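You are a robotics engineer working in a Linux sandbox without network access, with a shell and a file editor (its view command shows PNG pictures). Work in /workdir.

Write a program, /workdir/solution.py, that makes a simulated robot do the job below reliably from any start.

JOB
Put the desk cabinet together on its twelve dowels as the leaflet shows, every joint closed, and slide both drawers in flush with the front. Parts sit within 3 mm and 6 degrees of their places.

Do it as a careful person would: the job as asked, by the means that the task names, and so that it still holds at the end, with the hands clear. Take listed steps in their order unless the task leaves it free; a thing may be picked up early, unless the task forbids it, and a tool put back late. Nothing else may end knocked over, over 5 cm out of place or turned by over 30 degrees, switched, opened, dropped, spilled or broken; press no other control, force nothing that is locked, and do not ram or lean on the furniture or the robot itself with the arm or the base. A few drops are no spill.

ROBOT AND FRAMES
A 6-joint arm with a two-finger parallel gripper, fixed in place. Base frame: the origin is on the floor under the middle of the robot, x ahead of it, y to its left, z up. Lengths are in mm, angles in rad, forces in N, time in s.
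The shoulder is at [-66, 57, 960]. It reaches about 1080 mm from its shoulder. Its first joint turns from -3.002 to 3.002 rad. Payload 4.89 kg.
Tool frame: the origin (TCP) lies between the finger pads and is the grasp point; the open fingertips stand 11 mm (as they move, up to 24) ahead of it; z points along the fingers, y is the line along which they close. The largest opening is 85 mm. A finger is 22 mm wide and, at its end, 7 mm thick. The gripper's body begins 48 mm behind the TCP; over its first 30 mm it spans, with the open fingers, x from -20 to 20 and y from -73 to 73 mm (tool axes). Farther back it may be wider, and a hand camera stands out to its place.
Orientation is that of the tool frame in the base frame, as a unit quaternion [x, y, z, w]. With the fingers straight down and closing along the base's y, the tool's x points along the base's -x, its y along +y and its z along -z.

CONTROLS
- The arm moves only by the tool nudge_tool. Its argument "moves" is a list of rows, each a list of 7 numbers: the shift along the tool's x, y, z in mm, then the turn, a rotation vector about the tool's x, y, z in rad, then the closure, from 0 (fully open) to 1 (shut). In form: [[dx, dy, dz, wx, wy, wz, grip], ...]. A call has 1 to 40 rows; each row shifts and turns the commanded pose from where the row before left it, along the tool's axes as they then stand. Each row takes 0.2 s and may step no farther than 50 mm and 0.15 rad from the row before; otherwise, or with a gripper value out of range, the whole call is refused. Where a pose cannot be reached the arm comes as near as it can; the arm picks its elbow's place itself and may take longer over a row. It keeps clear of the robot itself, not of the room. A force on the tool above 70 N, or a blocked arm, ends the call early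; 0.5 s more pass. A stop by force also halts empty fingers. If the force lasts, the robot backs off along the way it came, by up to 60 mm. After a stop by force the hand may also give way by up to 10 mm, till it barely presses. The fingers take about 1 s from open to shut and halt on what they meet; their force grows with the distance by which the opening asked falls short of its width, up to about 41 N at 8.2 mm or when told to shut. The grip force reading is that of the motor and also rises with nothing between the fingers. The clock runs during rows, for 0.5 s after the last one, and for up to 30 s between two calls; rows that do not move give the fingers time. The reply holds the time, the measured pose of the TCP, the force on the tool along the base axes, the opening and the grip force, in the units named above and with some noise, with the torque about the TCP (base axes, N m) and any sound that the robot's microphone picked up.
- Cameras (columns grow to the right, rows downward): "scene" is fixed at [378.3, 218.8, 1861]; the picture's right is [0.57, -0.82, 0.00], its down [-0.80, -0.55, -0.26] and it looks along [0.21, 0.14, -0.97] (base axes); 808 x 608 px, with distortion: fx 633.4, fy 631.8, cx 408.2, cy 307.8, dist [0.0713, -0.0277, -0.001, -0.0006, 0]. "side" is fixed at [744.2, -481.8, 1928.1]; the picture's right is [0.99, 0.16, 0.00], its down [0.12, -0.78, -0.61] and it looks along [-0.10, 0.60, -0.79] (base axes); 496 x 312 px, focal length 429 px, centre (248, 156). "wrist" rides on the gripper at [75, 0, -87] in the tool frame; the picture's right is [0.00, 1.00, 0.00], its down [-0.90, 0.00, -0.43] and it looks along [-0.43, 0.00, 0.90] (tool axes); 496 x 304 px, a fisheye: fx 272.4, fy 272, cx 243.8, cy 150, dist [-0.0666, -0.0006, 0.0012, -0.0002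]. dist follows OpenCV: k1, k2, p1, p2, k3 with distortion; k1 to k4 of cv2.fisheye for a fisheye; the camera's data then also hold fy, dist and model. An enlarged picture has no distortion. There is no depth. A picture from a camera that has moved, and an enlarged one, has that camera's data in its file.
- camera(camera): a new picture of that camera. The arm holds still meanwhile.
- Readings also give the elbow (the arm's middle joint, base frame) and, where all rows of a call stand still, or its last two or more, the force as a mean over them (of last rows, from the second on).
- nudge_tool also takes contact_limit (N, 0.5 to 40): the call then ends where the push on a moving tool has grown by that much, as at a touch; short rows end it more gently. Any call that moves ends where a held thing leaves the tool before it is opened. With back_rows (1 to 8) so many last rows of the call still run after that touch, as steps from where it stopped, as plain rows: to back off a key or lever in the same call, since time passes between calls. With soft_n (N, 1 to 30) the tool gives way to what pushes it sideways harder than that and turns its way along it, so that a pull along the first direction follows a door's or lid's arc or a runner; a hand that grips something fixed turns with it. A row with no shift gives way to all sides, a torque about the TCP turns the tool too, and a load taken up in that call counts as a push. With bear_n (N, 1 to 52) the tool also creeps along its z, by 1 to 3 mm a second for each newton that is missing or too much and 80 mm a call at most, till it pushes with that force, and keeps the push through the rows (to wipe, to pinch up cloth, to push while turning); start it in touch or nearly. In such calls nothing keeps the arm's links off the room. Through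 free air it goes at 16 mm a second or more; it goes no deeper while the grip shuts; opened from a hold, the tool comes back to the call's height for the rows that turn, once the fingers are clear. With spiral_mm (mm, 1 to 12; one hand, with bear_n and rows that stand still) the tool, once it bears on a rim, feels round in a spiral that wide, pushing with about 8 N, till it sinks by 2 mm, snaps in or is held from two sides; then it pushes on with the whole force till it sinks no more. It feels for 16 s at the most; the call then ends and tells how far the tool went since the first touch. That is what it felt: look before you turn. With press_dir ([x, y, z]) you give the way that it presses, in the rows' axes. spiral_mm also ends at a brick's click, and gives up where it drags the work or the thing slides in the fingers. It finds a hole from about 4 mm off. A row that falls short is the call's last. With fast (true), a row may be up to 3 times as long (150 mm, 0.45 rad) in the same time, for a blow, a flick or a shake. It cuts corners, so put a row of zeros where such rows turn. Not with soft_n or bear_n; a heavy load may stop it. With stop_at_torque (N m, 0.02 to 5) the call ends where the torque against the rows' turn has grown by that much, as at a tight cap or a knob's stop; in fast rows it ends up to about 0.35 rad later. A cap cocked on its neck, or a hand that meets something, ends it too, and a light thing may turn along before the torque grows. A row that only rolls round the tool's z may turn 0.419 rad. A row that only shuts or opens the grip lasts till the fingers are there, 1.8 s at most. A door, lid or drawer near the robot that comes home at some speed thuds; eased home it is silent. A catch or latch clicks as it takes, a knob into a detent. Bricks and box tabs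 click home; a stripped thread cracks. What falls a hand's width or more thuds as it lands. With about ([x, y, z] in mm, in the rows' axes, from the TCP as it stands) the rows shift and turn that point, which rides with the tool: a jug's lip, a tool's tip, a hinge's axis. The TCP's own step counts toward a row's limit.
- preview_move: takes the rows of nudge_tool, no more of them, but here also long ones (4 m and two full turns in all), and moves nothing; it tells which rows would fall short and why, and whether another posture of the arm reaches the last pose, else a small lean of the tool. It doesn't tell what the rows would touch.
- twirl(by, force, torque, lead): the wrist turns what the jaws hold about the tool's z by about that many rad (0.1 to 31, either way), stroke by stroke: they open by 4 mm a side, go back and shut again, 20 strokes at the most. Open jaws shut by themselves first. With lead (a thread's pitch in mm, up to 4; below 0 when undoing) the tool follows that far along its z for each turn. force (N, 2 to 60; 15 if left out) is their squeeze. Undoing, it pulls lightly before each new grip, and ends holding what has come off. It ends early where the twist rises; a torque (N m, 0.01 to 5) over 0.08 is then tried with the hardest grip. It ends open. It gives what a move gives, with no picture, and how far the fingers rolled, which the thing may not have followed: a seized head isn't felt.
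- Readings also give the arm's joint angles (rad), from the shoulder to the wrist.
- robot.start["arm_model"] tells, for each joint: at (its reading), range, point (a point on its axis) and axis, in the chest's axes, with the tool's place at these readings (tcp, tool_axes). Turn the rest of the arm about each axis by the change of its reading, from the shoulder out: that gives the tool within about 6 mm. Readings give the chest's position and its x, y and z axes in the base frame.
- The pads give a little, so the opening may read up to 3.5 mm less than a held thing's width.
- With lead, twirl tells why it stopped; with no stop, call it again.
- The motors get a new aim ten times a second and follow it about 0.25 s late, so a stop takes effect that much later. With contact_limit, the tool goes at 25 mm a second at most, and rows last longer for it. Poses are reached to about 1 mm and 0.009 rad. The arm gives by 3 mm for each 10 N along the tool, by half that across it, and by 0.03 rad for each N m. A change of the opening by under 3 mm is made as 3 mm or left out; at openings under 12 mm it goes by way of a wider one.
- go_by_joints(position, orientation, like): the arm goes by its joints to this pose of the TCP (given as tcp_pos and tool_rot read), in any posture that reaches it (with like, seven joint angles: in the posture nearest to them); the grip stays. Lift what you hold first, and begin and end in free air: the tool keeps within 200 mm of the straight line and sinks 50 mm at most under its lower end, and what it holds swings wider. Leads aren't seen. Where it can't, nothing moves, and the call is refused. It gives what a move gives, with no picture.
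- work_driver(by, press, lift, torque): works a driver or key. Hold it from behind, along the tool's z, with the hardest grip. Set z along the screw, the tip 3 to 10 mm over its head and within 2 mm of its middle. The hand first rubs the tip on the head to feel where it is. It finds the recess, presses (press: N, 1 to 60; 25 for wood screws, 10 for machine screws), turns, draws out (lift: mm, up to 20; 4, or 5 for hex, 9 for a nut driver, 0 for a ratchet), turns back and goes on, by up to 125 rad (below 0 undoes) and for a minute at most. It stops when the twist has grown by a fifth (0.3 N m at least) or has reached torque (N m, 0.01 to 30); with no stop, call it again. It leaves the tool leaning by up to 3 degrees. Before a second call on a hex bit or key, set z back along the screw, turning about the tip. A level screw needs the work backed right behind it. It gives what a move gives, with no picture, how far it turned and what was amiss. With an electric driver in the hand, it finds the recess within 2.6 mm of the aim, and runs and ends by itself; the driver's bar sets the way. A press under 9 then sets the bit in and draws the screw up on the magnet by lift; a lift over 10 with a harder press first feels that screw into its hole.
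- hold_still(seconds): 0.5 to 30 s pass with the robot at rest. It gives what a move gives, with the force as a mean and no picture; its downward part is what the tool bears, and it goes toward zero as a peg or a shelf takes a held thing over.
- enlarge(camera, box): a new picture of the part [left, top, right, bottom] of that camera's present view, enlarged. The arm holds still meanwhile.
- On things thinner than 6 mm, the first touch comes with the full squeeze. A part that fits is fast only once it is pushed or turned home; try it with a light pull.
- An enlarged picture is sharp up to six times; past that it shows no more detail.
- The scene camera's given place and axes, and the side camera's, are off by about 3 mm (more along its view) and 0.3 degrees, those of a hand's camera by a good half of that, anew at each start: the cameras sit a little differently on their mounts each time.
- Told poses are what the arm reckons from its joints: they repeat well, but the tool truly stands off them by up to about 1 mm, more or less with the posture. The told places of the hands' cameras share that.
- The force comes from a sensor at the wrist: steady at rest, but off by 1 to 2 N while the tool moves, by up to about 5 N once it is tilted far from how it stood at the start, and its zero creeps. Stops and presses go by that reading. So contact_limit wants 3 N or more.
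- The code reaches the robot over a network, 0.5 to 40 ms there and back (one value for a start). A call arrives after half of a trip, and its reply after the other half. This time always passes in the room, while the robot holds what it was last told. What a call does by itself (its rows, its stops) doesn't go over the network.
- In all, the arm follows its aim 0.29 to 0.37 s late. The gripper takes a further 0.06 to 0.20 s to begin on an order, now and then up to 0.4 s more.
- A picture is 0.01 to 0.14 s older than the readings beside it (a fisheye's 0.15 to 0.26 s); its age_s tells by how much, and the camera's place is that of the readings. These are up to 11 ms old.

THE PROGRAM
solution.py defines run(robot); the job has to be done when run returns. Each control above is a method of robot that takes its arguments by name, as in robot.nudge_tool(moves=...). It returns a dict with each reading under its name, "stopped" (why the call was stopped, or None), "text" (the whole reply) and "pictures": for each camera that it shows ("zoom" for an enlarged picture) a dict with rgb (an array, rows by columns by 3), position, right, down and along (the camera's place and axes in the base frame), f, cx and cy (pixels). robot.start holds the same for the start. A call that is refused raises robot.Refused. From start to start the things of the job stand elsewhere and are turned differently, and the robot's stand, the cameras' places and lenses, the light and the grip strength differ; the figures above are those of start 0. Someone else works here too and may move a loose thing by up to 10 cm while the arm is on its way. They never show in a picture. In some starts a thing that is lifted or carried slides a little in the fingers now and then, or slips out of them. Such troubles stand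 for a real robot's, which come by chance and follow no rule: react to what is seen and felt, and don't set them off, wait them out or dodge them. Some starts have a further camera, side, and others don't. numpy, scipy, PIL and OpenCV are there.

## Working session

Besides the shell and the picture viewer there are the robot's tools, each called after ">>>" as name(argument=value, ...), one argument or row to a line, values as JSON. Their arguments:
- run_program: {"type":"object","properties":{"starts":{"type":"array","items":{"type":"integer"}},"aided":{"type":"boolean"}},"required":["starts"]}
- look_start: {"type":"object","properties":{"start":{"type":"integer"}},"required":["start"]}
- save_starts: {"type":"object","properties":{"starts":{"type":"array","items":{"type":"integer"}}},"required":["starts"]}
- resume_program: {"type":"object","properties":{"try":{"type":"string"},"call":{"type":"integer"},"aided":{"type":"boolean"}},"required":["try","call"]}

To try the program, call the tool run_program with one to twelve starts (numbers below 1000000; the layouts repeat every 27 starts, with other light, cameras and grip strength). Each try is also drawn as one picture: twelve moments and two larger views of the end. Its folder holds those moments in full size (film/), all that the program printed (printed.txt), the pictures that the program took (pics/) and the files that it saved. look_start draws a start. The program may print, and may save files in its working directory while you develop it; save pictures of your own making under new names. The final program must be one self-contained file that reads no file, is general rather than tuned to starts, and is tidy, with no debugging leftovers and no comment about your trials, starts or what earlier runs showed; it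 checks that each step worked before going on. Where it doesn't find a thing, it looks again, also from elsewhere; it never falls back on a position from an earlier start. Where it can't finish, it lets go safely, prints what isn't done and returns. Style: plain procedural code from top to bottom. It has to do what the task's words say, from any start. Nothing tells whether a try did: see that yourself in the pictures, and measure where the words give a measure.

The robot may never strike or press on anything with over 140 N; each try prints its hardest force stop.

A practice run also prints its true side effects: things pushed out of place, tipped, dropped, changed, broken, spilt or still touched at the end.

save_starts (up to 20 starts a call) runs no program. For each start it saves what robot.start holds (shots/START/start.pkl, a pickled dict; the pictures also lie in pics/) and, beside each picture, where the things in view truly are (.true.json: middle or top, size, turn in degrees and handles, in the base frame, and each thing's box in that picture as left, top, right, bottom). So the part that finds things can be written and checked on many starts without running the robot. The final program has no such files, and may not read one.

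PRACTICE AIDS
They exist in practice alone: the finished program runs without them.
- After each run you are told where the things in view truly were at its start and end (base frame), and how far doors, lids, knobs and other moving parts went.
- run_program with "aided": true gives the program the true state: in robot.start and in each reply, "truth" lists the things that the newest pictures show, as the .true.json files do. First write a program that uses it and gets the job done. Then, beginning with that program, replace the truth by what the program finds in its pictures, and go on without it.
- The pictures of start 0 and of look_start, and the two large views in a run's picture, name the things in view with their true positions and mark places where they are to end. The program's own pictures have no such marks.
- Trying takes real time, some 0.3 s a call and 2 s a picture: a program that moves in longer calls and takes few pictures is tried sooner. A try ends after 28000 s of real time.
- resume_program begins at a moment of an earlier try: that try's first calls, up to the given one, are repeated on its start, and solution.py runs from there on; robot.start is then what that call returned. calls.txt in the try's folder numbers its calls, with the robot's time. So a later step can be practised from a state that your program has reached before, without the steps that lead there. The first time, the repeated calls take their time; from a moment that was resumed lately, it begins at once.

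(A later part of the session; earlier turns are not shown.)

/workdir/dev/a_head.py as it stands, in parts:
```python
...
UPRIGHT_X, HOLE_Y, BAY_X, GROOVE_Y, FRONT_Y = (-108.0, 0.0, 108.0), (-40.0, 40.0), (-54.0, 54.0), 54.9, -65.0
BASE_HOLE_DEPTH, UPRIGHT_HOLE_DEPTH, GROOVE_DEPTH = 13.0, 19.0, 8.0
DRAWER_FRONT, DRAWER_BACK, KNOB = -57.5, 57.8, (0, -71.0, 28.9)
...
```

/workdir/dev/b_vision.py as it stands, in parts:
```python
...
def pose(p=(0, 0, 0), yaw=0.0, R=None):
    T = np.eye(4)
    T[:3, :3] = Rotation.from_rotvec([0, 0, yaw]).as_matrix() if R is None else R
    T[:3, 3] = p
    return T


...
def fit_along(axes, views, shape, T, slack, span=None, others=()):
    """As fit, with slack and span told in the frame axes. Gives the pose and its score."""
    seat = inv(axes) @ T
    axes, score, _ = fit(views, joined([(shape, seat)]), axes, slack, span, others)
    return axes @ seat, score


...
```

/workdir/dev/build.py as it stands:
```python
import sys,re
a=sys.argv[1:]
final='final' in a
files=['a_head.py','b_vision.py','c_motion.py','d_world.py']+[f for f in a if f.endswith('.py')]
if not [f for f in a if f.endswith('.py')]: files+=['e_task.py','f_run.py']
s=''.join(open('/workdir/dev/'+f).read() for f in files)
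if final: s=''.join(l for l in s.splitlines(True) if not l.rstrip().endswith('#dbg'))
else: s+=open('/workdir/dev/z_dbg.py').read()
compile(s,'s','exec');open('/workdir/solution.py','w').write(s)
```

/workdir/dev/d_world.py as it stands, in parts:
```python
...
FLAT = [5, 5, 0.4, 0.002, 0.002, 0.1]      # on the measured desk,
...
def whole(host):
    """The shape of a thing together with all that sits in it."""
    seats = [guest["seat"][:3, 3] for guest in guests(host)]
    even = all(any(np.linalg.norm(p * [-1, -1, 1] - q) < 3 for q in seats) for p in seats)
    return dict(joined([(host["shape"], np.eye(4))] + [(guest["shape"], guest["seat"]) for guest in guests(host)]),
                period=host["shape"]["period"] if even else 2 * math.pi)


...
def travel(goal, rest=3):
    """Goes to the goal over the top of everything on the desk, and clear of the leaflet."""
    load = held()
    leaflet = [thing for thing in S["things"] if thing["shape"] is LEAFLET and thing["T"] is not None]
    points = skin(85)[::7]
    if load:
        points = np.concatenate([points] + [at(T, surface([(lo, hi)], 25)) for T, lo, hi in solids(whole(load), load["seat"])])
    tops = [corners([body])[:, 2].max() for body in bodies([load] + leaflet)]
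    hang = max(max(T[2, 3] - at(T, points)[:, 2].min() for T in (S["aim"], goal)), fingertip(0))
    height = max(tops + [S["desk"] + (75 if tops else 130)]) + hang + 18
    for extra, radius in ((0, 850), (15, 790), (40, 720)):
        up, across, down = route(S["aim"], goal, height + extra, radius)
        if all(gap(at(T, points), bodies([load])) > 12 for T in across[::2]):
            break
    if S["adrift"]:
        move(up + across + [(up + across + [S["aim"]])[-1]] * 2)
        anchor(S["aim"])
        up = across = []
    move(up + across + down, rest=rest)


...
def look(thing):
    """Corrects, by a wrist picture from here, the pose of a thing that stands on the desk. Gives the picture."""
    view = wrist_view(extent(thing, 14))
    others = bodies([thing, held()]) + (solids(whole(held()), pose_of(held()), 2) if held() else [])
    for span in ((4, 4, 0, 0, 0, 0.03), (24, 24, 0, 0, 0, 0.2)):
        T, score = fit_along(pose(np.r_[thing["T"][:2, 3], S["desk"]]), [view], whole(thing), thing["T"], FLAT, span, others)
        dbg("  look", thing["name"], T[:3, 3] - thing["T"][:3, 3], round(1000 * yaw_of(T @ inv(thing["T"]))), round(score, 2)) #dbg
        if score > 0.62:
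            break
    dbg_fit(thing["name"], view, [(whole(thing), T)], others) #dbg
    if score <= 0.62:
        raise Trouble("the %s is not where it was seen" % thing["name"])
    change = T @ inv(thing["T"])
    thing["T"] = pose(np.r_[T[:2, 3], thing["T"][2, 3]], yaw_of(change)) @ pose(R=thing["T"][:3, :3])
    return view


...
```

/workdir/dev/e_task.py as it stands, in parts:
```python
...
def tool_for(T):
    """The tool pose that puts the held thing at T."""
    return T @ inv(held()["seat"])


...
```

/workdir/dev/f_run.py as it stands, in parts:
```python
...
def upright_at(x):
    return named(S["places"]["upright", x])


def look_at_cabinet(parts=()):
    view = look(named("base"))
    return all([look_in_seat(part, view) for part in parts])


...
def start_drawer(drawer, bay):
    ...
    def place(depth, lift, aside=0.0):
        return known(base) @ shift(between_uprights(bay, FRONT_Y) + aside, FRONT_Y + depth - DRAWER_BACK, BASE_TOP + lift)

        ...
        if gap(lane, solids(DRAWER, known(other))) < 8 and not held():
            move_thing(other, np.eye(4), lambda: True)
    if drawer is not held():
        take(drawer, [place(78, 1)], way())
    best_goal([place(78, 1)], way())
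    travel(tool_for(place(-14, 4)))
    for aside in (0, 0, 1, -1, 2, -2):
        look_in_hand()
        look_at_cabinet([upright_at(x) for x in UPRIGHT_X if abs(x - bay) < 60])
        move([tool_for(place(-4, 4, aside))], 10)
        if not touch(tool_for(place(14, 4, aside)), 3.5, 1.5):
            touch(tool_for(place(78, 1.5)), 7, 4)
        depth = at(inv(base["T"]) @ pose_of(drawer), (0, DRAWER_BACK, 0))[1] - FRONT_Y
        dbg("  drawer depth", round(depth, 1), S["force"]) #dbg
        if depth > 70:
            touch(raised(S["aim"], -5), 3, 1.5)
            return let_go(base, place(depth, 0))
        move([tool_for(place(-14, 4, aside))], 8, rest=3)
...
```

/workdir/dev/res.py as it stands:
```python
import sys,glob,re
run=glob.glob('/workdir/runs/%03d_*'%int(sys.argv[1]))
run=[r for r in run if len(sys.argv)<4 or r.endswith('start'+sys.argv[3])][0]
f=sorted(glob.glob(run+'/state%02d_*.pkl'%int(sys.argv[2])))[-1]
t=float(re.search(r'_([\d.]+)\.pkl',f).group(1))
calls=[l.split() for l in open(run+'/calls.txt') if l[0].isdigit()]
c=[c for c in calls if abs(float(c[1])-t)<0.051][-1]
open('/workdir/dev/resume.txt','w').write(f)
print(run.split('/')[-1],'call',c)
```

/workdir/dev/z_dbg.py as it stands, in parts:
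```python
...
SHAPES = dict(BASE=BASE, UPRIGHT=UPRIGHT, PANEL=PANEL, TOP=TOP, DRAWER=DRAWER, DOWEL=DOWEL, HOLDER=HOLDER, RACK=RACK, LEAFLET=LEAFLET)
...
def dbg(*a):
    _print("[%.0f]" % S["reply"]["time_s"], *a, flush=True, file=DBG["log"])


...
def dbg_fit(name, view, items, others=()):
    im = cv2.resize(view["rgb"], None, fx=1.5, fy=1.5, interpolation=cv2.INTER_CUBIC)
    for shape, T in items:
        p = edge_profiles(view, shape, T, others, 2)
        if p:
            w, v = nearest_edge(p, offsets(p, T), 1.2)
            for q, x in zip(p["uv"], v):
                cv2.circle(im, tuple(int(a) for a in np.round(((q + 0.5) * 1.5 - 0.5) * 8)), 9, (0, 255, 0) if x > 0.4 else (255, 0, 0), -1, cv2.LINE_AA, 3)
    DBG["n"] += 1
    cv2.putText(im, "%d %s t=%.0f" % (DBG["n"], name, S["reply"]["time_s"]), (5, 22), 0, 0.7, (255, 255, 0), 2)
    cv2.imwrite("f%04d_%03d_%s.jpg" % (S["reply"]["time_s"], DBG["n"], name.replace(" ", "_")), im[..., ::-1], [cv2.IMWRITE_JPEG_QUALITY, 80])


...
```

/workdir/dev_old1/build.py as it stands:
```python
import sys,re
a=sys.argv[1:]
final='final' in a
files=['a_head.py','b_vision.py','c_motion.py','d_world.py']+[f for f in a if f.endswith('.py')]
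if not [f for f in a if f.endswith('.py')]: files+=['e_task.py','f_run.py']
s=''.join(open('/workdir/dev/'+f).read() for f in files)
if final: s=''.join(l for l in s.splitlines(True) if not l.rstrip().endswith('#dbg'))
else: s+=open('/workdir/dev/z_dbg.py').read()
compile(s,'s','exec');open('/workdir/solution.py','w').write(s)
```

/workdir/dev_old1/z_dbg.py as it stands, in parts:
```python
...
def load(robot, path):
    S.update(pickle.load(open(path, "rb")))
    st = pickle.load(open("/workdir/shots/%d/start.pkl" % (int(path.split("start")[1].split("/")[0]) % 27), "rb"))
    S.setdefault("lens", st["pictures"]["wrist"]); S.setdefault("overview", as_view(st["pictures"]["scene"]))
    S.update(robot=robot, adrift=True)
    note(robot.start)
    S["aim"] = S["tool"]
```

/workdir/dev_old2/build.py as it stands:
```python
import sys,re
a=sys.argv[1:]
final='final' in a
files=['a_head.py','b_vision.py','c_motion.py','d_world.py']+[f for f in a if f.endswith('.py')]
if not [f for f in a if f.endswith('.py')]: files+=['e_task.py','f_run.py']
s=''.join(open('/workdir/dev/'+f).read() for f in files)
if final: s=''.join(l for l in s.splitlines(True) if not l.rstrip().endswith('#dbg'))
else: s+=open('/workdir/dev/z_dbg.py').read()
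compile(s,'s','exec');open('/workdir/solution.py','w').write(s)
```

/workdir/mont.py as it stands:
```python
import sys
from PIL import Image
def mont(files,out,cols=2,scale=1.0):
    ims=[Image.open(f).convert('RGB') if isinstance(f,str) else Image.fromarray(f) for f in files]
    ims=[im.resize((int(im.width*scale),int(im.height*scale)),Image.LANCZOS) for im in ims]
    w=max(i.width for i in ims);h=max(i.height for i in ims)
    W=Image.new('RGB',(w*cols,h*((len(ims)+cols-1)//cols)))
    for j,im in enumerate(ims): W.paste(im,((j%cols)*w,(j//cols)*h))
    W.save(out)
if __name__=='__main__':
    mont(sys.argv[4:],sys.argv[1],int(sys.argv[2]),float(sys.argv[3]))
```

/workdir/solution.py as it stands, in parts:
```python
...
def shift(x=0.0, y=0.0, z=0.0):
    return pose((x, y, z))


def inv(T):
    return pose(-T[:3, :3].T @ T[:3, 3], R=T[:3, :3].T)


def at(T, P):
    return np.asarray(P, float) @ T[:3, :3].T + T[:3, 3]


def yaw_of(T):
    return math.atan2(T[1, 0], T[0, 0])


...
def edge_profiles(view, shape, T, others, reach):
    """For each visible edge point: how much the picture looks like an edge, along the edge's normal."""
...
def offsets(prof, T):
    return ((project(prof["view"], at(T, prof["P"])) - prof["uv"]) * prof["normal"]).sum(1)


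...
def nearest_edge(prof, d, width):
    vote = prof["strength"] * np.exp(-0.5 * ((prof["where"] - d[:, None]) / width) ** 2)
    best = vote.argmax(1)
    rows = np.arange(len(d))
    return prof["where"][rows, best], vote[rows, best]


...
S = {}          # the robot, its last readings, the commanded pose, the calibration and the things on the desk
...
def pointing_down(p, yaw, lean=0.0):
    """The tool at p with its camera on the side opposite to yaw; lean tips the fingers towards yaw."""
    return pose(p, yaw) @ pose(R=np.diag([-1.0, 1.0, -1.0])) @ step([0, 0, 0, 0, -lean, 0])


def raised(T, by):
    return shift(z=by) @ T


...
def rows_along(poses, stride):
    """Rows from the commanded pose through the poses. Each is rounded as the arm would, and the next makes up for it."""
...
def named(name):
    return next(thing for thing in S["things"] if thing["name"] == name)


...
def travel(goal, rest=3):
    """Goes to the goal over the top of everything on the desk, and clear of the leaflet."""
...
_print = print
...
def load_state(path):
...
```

```bash
cd /workdir; sed -n '/^33[0-9]\|^34[0-9]\|^35[0-9]/p' runs/018_start8/calls.txt | cut -c1-200 | head -40; ls runs/018_start8/*.pkl | tail -3; cd dev; cat > t4.py <<'E'
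exec(open('/workdir/solution.py').read())
import glob
S["reply"]=dict(time_s=0)
load_state(glob.glob('/workdir/runs/018_start8/state21*')[0])
base=named("base"); top=named("top")
seat=shift(0,0,81); top.update(host="base",seat=seat)
def move(poses,stride=45,rest=0,**o):
    for r,T in rows_along(poses,stride): _print(at(inv(base["T"]),T[:3,3]),r)
    S["aim"]=poses[-1]
p=[at(base["T"]@seat,(x,0,18)) for x in (-98,98)]
yaw=yaw_of(base["T"])
S["aim"]=raised(pointing_down(p[0],yaw)@shift(0,0,-24),12);S["adrift"]=False;S["tool"]=S["aim"]
travel(raised(pointing_down(p[1],yaw)@shift(0,0,-24),12),0)
E
python3 t4.py
```

```text
330 553.3 s nudge_tool
331 554.1 s nudge_tool
332 560.0 s nudge_tool
333 560.8 s go_by_joints
334 564.0 s nudge_tool
335 564.1 s enlarge
336 565.2 s nudge_tool
337 567.0 s nudge_tool
338 568.6 s nudge_tool
339 569.8 s nudge_tool
340 574.1 s nudge_tool
341 574.1 s enlarge
342 574.1 s enlarge
343 575.3 s nudge_tool
344 577.5 s nudge_tool
345 579.0 s nudge_tool
346 580.0 s nudge_tool
347 580.8 s nudge_tool
348 582.3 s nudge_tool
349 583.1 s nudge_tool
350 585.5 s nudge_tool
351 587.5 s nudge_tool
352 588.5 s nudge_tool
353 589.4 s nudge_tool
354 593.9 s nudge_tool
355 594.7 s go_by_joints
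356 597.3 s nudge_tool
357 597.4 s enlarge
358 598.5 s nudge_tool
359 600.3 s nudge_tool
runs/018_start8/state19_589.4.pkl
runs/018_start8/state20_622.5.pkl
runs/018_start8/state21_657.3.pkl
[-98.  -0. 166.] [0.0, 0.0, -31.0, 0.0, 0.0, 0.0, 1.0]
[-59.8  -4.1 166. ] [-38.2, -4.1, 0.0, 0.0, 0.0, 0.0, 1.0]
[-21.   -6.2 166. ] [-38.8, -2.1, 0.0, 0.0, 0.0, 0.0, 1.0]
[ 18.2  -6.2 166. ] [-39.2, 0.0, 0.0, 0.0, 0.0, 0.0, 1.0]
[ 58.   -4.1 166. ] [-39.8, 2.1, 0.0, 0.0, 0.0, 0.0, 1.0]
[ 98.   0. 166.] [-40.0, 4.1, 0.0, 0.0, 0.0, 0.0, 1.0]
[ 98.   0. 135.] [0.0, -0.0, 31.0, 0.0, 0.0, 0.0, 1.0]
[ 98.   0. 135.] [-0.0, -0.0, 0.0, 0.0, 0.0, 0.0, 1.0]
```

```bash
cd /workdir; awk '$2>683 && $2<740' runs/018_start8/calls.txt; grep -n "mv" runs/018_start8/log.txt | tail; ls runs/018_start8/film; python3 mont.py pics/a.png 3 0.7 runs/018_start8/f067* runs/018_start8/f068* runs/018_start8/film/*09* runs/018_start8/film/*10*
```

```text
409 685.2 s nudge_tool
410 686.3 s nudge_tool
411 688.7 s nudge_tool
412 690.5 s nudge_tool
413 691.6 s nudge_tool
414 693.4 s nudge_tool
415 695.0 s nudge_tool
416 695.9 s nudge_tool
417 697.4 s nudge_tool
418 699.4 s nudge_tool
419 700.4 s nudge_tool
420 701.3 s nudge_tool
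421 704.3 s nudge_tool
422 705.1 s go_by_joints
423 707.0 s nudge_tool
424 707.8 s nudge_tool
425 709.0 s nudge_tool
426 711.1 s nudge_tool
427 713.1 s nudge_tool
428 714.3 s nudge_tool
429 715.8 s nudge_tool
430 716.6 s nudge_tool
431 719.6 s nudge_tool
432 720.5 s go_by_joints
433 722.3 s nudge_tool
434 723.1 s nudge_tool
435 724.7 s nudge_tool
436 727.2 s nudge_tool
437 728.0 s nudge_tool
438 729.1 s nudge_tool
439 731.2 s nudge_tool
440 733.2 s nudge_tool
441 734.6 s nudge_tool
442 735.8 s nudge_tool
443 736.7 s nudge_tool
444 737.9 s nudge_tool
00_0s.png
01_46s.png
02_87s.png
03_113s.png
04_160s.png
05_222s.png
06_316s.png
07_447s.png
08_619s.png
09_727s.png
10_797s.png
11_841s.pngTraceback (most recent call last):
  File "/workdir/mont.py", line 11, in <module>
    mont(sys.argv[4:],sys.argv[1],int(sys.argv[2]),float(sys.argv[3]))
    ~~~~^^^^^^^^^^^^^^^^^^^^^^^^^^^^^^^^^^^^^^^^^^^^^^^^^^^^^^^^^^^^^^
  File "/workdir/mont.py", line 4, in mont
    ims=[Image.open(f).convert('RGB') if isinstance(f,str) else Image.fromarray(f) for f in files]
         ~~~~~~~~~~^^^
    fp = builtins.open(filename, "rb")
FileNotFoundError: [Errno 2] No such file or directory: 'runs/018_start8/f067*'
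```

View /workdir/pics/a.png

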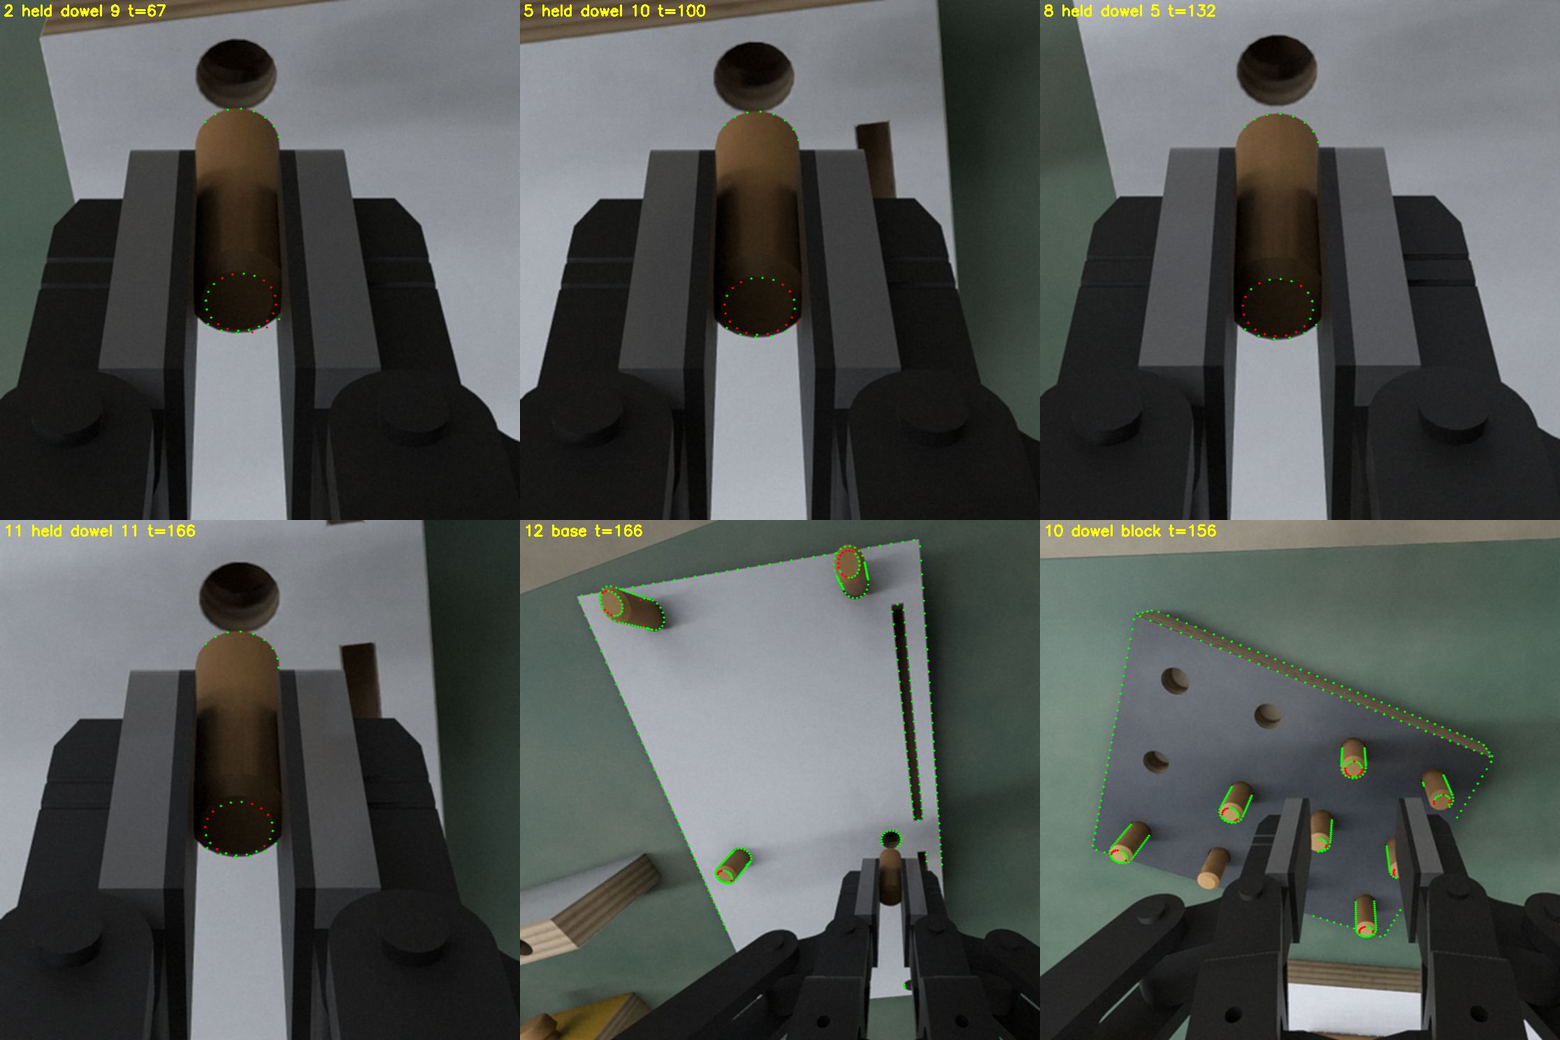

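```bash
cd /workdir; python3 - <<'E'
p='dev/d_world.py'; s=open(p).read()
s=s.replace('''move(up + across + [(up + across + [S["aim"]])[-1]] * 2)''','''move([S["aim"]] + up + across, rest=1)''')
open(p,'w').write(s)
E
python3 dev/build.py; python3 mont.py pics/a.png 3 0.7 runs/018_start8/f06[6-8]*.jpg runs/018_start8/f0389* runs/018_start8/f0642*base*; python3 dev/res.py 18 21
```

```text
018_start8 call ['397', '657.3', 's', 'nudge_tool']
```

View /workdir/pics/a.png

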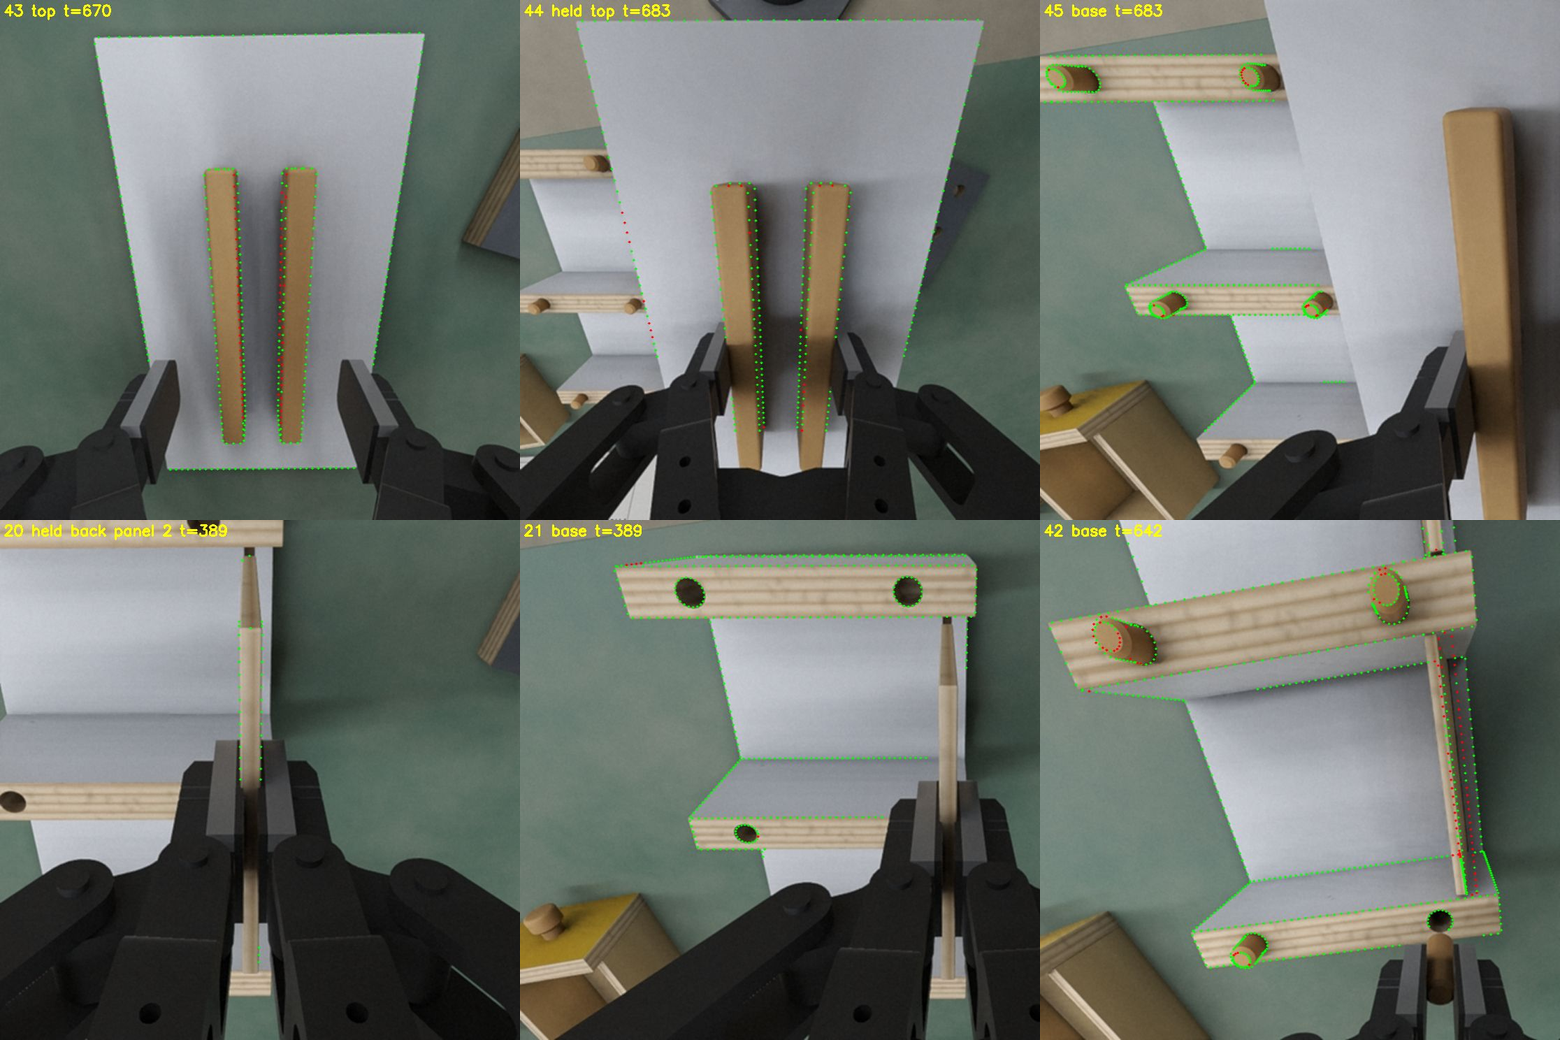

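```bash
cd /workdir; sed -i 's/= 13.0, 19.0, 8.0/= 13.0, 20.0, 8.6/' dev/a_head.py; python3 dev/build.py
```

```text
(no output)
```

>>> resume_program(
  try="018_start8",
  call=397,
)

```text
start 8: the program ran to its end; ended at 870 s after 113 calls; force stops 0; side effects: none; picture: runs/019_start8/film.png
truly, at the start (base frame, mm): cabinet base middle [627.0, 264.0, 750.0], turned 38.0 degrees; beech dowel middle [355.0, 476.0, 762.0], turned -69.0 degrees; beech dowel middle [369.0, 438.0, 762.0], turned -69.0 degrees; beech dowel middle [383.0, 401.0, 762.0], turned -69.0 degrees; beech dowel middle [397.0, 363.0, 762.0], turned -69.0 degrees; beech dowel middle [393.0, 490.0, 762.0], turned -69.0 degrees; beech dowel middle [407.0, 452.0, 762.0], turned -69.0 degrees; beech dowel middle [421.0, 415.0, 762.0], turned -69.0 degrees; beech dowel middle [435.0, 377.0, 762.0], turned -69.0 degrees; beech dowel middle [430.0, 504.0, 762.0], turned -69.0 degrees; beech dowel middle [444.0, 466.0, 762.0], turned -69.0 degrees; beech dowel middle [458.0, 429.0, 762.0], turned -69.0 degrees; beech dowel middle [472.0, 391.0, 762.0], turned -69.0 degrees; cabinet upright middle [809.0, 362.0, 770.0], turned 21.0 degrees; cabinet upright middle [747.0, 141.0, 770.0], turned 48.0 degrees; cabinet upright middle [921.0, 101.0, 770.0], turned -42.0 degrees
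truly, at the end (base frame, mm): cabinet base middle [627.0, 264.0, 750.0], turned 38.0 degrees; beech dowel middle [689.0, 362.0, 764.0], turned -109.0 degrees; beech dowel middle [603.0, 296.0, 817.0], turned -109.0 degrees; cabinet upright middle [542.0, 199.0, 791.0], turned -142.0 degrees; cabinet upright middle [628.0, 264.0, 791.0], turned 38.0 degrees; cabinet upright middle [713.0, 331.0, 791.0], turned -142.0 degrees; yellow drawer middle [596.0, 218.0, 790.0], turned 37.0 degrees; teal drawer middle [681.0, 283.0, 790.0], turned 38.0 degrees; cabinet top middle [627.0, 265.0, 843.0], turned -143.0 degrees
[778] drawer: the teal drawer is not where it was seen
[870] The cabinet is together and both drawers are in.
```

```bash
cd /workdir/runs/019_start8; cat log.txt | cut -c1-200; cd /workdir;  python3 mont.py pics/a.png 4 0.55 runs/019_start8/f07[1-9]*.jpg runs/019_start8/f08*.jpg
```

```text
[657] === step 21 top () real 485 cpu 1
[657] pick top lean 0 room 8.4 [ 0.   0.  43.8] False
[666]   look top [ 0.6 -3.  -0.3] 4 0.81
[671]   gripped 44.0 [-1.6  0.1  1.2]
[679]   in hand top [-0.3 -0.6  0.2] [-1.4 -3.5  1.9] [0.85, 0.85]
[679]   look base [-0.3 -0.2  0.2] 3 0.88
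[685]   lowered 0.1 [-0.2 -0.2]
[695]   touch -0.24
[697]        press -0.24 [-3.9 -1.3 26. ]
[698]   pressed -0.34
[706]   touch -0.14
[708]        press -0.04 [-2.9  1.2 21.3]
[709]   pressed -0.14
[710] === step 22 drawer (-54.0,) real 595 cpu 1
[715]   look drawer 1 [-0.6  0.3 -0.8] 2 0.9
[715] front colour 0.8867283
[715] pick yellow drawer lean 0 room 3.6 [  0.  -51.5  68. ] False
[720]   look yellow drawer [-0.7 -0.6 -0. ] -1 0.97
[724]   gripped 12.0 [-0.5 -0.1  1.2]
[730]   in hand yellow drawer [ 0.  -0.6 -0.1] [-1.9  2.4  1.7] [0.96]
[730]   look base [-1.5  1.6 -0.8] 7 0.71
[730]   seat upright 1 [-0.8 -1.2  0. ] [ 6.5 -1.  28.8] 0.92
[730]   seat upright 2 [0. 0. 0.] [0. 0. 0.] 0.0
[739]   drawer depth 77.5 [ 0.3 -0.6 -1.4]
[749]   look base [ 1.9  0.9 -1.7] -21 0.72
[749]   seat yellow drawer [-0.9  0.4 -0.5] [ 4.  -1.6 21.7] 0.91
[749]   proud 37.45
[759]   look base [-0.2 -2.8 -0. ] 10 0.8
[759]   seat yellow drawer [ 2.1  0.8 -0.2] [  5.1   1.1 -21.6] 0.93
[759]   proud -1.18
[759] === step 23 drawer (54.0,) real 651 cpu 2
[771]   check leaflet [-0.6  0.4  2.4] 0.99
[771]   check base [-0.7  1.7  2.7] 0.85
[771]   check teal drawer [-0.9  1.   1.8] 0.91
[771]   check dowel block [-1.1  2.3  2.9] 0.88
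[771]   check rack [ 0.3 -0.2  0.5] 0.93
[771] move teal drawer from [1029.8   88.1  740.1] to [920.  120.  740.1] 0
[771] pick teal drawer lean 10 room 8.0 [ 4.2 54.8 53.6] False
[778]   look teal drawer [ 3.9  0.5 -1.1] -33 0.16
[778]   look teal drawer [7.1 7.8 0.3] 77 0.21
[778] !!!! drawer: the teal drawer is not where it was seen
[788]   check leaflet [-0.6  0.4  2.5] 0.99
[788]   check base [-0.7  1.7  2.7] 0.85
[788]   check teal drawer [-0.2  6.2  0.9] 0.26
[788]   check dowel block [-1.1  2.3  2.9] 0.88
[788]   check rack [ 0.3 -0.2  0.6] 0.94
[788]   found teal drawer [1098.1   45.3  740.1] 137 0.91
[791]   check leaflet [-0.6  0.4  2.4] 0.99
[791]   check base [-0.7  1.7  2.6] 0.85
[791]   check teal drawer [-0.9  1.   1.7] 0.9
[791]   check dowel block [-1.1  2.4  2.7] 0.88
[791]   check rack [ 0.3 -0.2  0.6] 0.94
[791] move teal drawer from [1098.1   45.3  740.1] to [920.  120.  740.1] 0
[791] pick teal drawer lean 30 room 8.0 [41.2 24.  49.7] False
[798]   look teal drawer [-1.5  0.8 -0.2] 1 0.85
[803]   gripped 6.0 [-1.8 -1.2  0.4]
[808]   in hand teal drawer [ 0.2 -0.3 -0.4] [-4.7 -1.6 -3.2] [0.84, 0.84]
[813] pick teal drawer lean 10 room 3.6 [  4.2 -51.5  70.6] False
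[823]   look teal drawer [-0.3  0.1 -0.2] -7 0.96
[828]   gripped 12.0 [-0.7 -0.5  1. ]
[835]   in hand teal drawer [-0.8 -0.5  0.1] [-2.8  0.   0.2] [0.96]
[835]   look base [ 0.2  3.2 -0.9] -1 0.71
[835]   seat upright 2 [-1.4  1.2  0.2] [ -0.2  -1.1 -10.3] 0.62
[835]   seat upright 3 [0. 0. 0.] [0. 0. 0.] 0.0
[843]   drawer depth 78.3 [ 0.2  0.1 -1.4]
[854]   look base [-1.3 -2.4 -0.6] 21 0.64
[854]   seat teal drawer [ 1.   1.  -0.7] [  7.3   2.3 -19.1] 0.87
[854]   proud 35.96
[863]   look base [ 1.3 -0.9 -0.1] -12 0.7
[863]   seat teal drawer [-0.   0.9 -0.3] [ 6.2 -2.3 17.6] 0.93
[863]   proud -1.15
[870] !!!! The cabinet is together and both drawers are in.
```

View /workdir/pics/a.png

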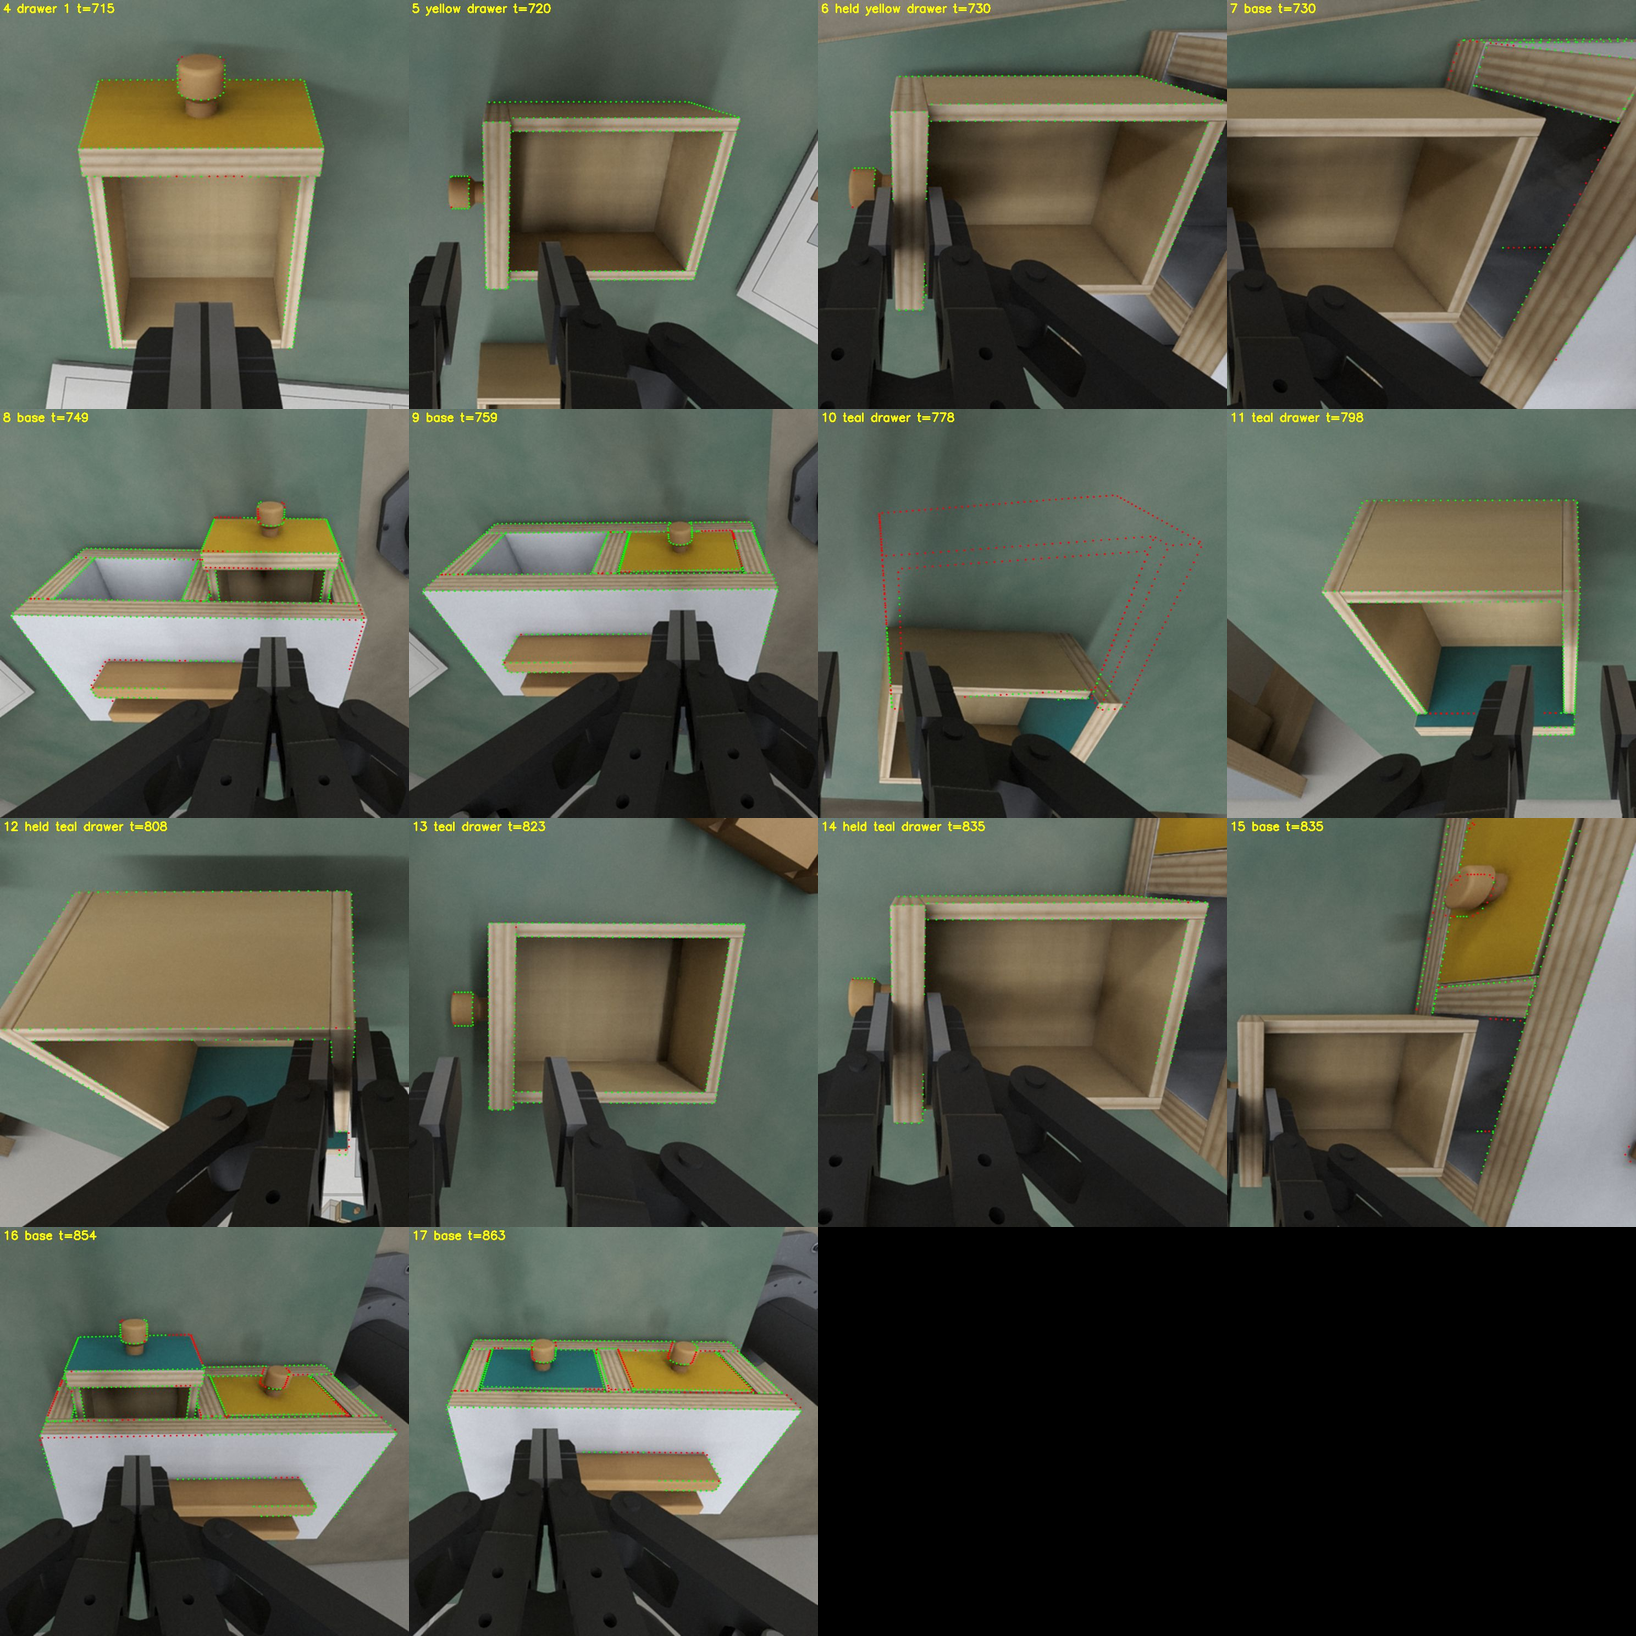

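```bash
cd /workdir; df -h . | tail -1; du -sh runs; ls runs/019_start8/pics | head -8;  ls runs/019_start8/pics | wc -l; cat runs/019_start8/pics/$(ls runs/019_start8/pics | grep zoom.json | tail -1); cat dev/devlib.py; cat mont.py
```

```text
/dev/vda        252G  1.7G   80G   3% /
236M	runs
450_zoom.json
450_zoom.png
456_zoom.json
456_zoom.png
457_zoom.json
457_zoom.png
484_zoom.json
484_zoom.png
42
{"position": [784.5, 151.4, 980.1], "right": [-0.786, -0.6183, -0.0014], "down": [-0.4763, 0.6039, 0.6391], "along": [-0.3942, 0.5029, -0.7692], "f": 341.6, "cx": 163.5, "cy": 218.7, "age_s": 0.221}import math, pickle, sys, json, time
import numpy as np, cv2
from scipy import ndimage, optimize
from scipy.spatial.transform import Rotation
from PIL import Image
EDGE_CONTRAST=0.02
np.set_printoptions(precision=2,suppress=True,linewidth=170)
exec(open('/workdir/dev/a_head.py').read());exec(compile(open('/workdir/dev/b_vision.py').read(),'/workdir/dev/b_vision.py','exec'))
def mkview(p,mount=np.eye(4)): return dict(as_view(p,mount),rgb=p['rgb'])
def draw(view,shape,T,others=(),up=2):
    im=cv2.resize(view['rgb'],None,fx=up,fy=up,interpolation=cv2.INTER_CUBIC)
    p=edge_profiles(view,shape,T,others,2)
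    if p:
        w,v=nearest_edge(p,offsets(p,T),1.2)
        for q,x in zip(p['uv'],v): cv2.circle(im,tuple(int(a) for a in np.round(((q+0.5)*up-0.5)*8)),10,(0,255,0) if x>0.4 else (255,0,0),-1,cv2.LINE_AA,3)
    return im
sys.path.insert(0,'/workdir')
from mont import mont
import sys
from PIL import Image
def mont(files,out,cols=2,scale=1.0):
    ims=[Image.open(f).convert('RGB') if isinstance(f,str) else Image.fromarray(f) for f in files]
    ims=[im.resize((int(im.width*scale),int(im.height*scale)),Image.LANCZOS) for im in ims]
    w=max(i.width for i in ims);h=max(i.height for i in ims)
    W=Image.new('RGB',(w*cols,h*((len(ims)+cols-1)//cols)))
    for j,im in enumerate(ims): W.paste(im,((j%cols)*w,(j//cols)*h))
    W.save(out)
if __name__=='__main__':
    mont(sys.argv[4:],sys.argv[1],int(sys.argv[2]),float(sys.argv[3]))
```

```bash
cd /workdir; cat >> dev/z_dbg.py <<'E'


def _record(function):
    def wrapped(*a):
        import sys
        view = function(*a)
        caller = sys._getframe(1)
        thing = caller.f_locals.get("thing")
        state = {key: S[key] for key in ("tool", "opening", "mount", "desk", "scene_error", "eye", "places", "aim") if key in S}
        state["things"] = [dict(t, shape=next(n for n, s in SHAPES.items() if s is t["shape"])) for t in S["things"]]
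        small = dict(view, img=None, rgb=cv2.imencode(".png", view["rgb"])[1])
        with open("cases.pkl", "ab") as f:
            pickle.dump(dict(t=S["reply"]["time_s"], caller=caller.f_code.co_name, name=thing["name"] if isinstance(thing, dict) else None, state=state, view=small), f)
        return view
    return wrapped


wrist_view, scene_view = _record(wrist_view), _record(scene_view)
E
cat > dev/cases.py <<'E'
"""Offline access to recorded pictures with the program's state."""
import glob, sys, copy
exec(compile(open('/workdir/solution.py').read(),'/workdir/solution.py','exec'))
sys.path.insert(0,'/workdir')
from mont import mont
S["reply"]=dict(time_s=0)
def cases(run):
    f=open(glob.glob('/workdir/runs/%s*/cases.pkl'%run)[0],'rb')
    while True:
        try: yield pickle.load(f)
        except EOFError: return
def enter(c):
    global wrist_view, scene_view
    S.update(copy.deepcopy(c["state"])); S["reply"]=dict(time_s=c["t"])
    for t in S["things"]: t["shape"]=SHAPES[t["shape"]]
    rgb=cv2.imdecode(c["view"]["rgb"],1)
    view=dict(c["view"],rgb=rgb,img=np.log(rgb.astype(np.float32)+20))
    wrist_view=scene_view=lambda *a: view
    return view
SHOWN=[]
def dbg_fit(name,view,items,others=()):
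    im=cv2.resize(view["rgb"],None,fx=1.5,fy=1.5,interpolation=cv2.INTER_CUBIC)
    for shape,T in items:
        p=edge_profiles(view,shape,T,others,2)
        if p:
            w,v=nearest_edge(p,offsets(p,T),1.2)
            for q,x in zip(p["uv"],v): cv2.circle(im,tuple(int(a) for a in np.round(((q+0.5)*1.5-0.5)*8)),9,(0,255,0) if x>0.4 else (255,0,0),-1,cv2.LINE_AA,3)
    cv2.putText(im,"%s t=%.0f"%(name,S["reply"]["time_s"]),(5,22),0,0.7,(255,255,0),2)
    SHOWN.append(im)
E
python3 dev/build.py; python3 dev/res.py 19 22
```

```text
019_start8 call ['430', '709.5', 's', 'nudge_tool']
```

```bash
cd /workdir; python3 - <<'E'
p='dev/d_world.py'; s=open(p).read()
a=s.index('    for span in ((4, 4, 0, 0, 0, 0.03), (24'); b=s.index('    dbg_fit(thing["name"], view, [(whole(thing), T)], others)')
s=s[:a]+'''    score = -1.0
    for span, enough in ((None, 0.78), ((4, 4, 0, 0, 0, 0.03), 0.62), ((24, 24, 0, 0, 0, 0.2), 0.62)):
        tried = fit_along(pose(np.r_[thing["T"][:2, 3], S["desk"]]), [view], whole(thing), thing["T"], FLAT, span, others)
        dbg("  look", thing["name"], tried[0][:3, 3] - thing["T"][:3, 3], round(1000 * yaw_of(tried[0] @ inv(thing["T"]))), round(tried[1], 2)) #dbg
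        if tried[1] > score + 0.04:
            T, score = tried
        if score > enough:
            break
'''+s[b:]
open(p,'w').write(s)
p='dev/f_run.py'; s=open(p).read()
s=s.replace('''        look_at_cabinet([upright_at(x) for x in UPRIGHT_X if abs(x - bay) < 60])
        move([tool_for(place(-4''','''        look_at_cabinet()
        move([tool_for(place(-4''')
open(p,'w').write(s)
E
python3 dev/build.py
```

```text
(no output)
```

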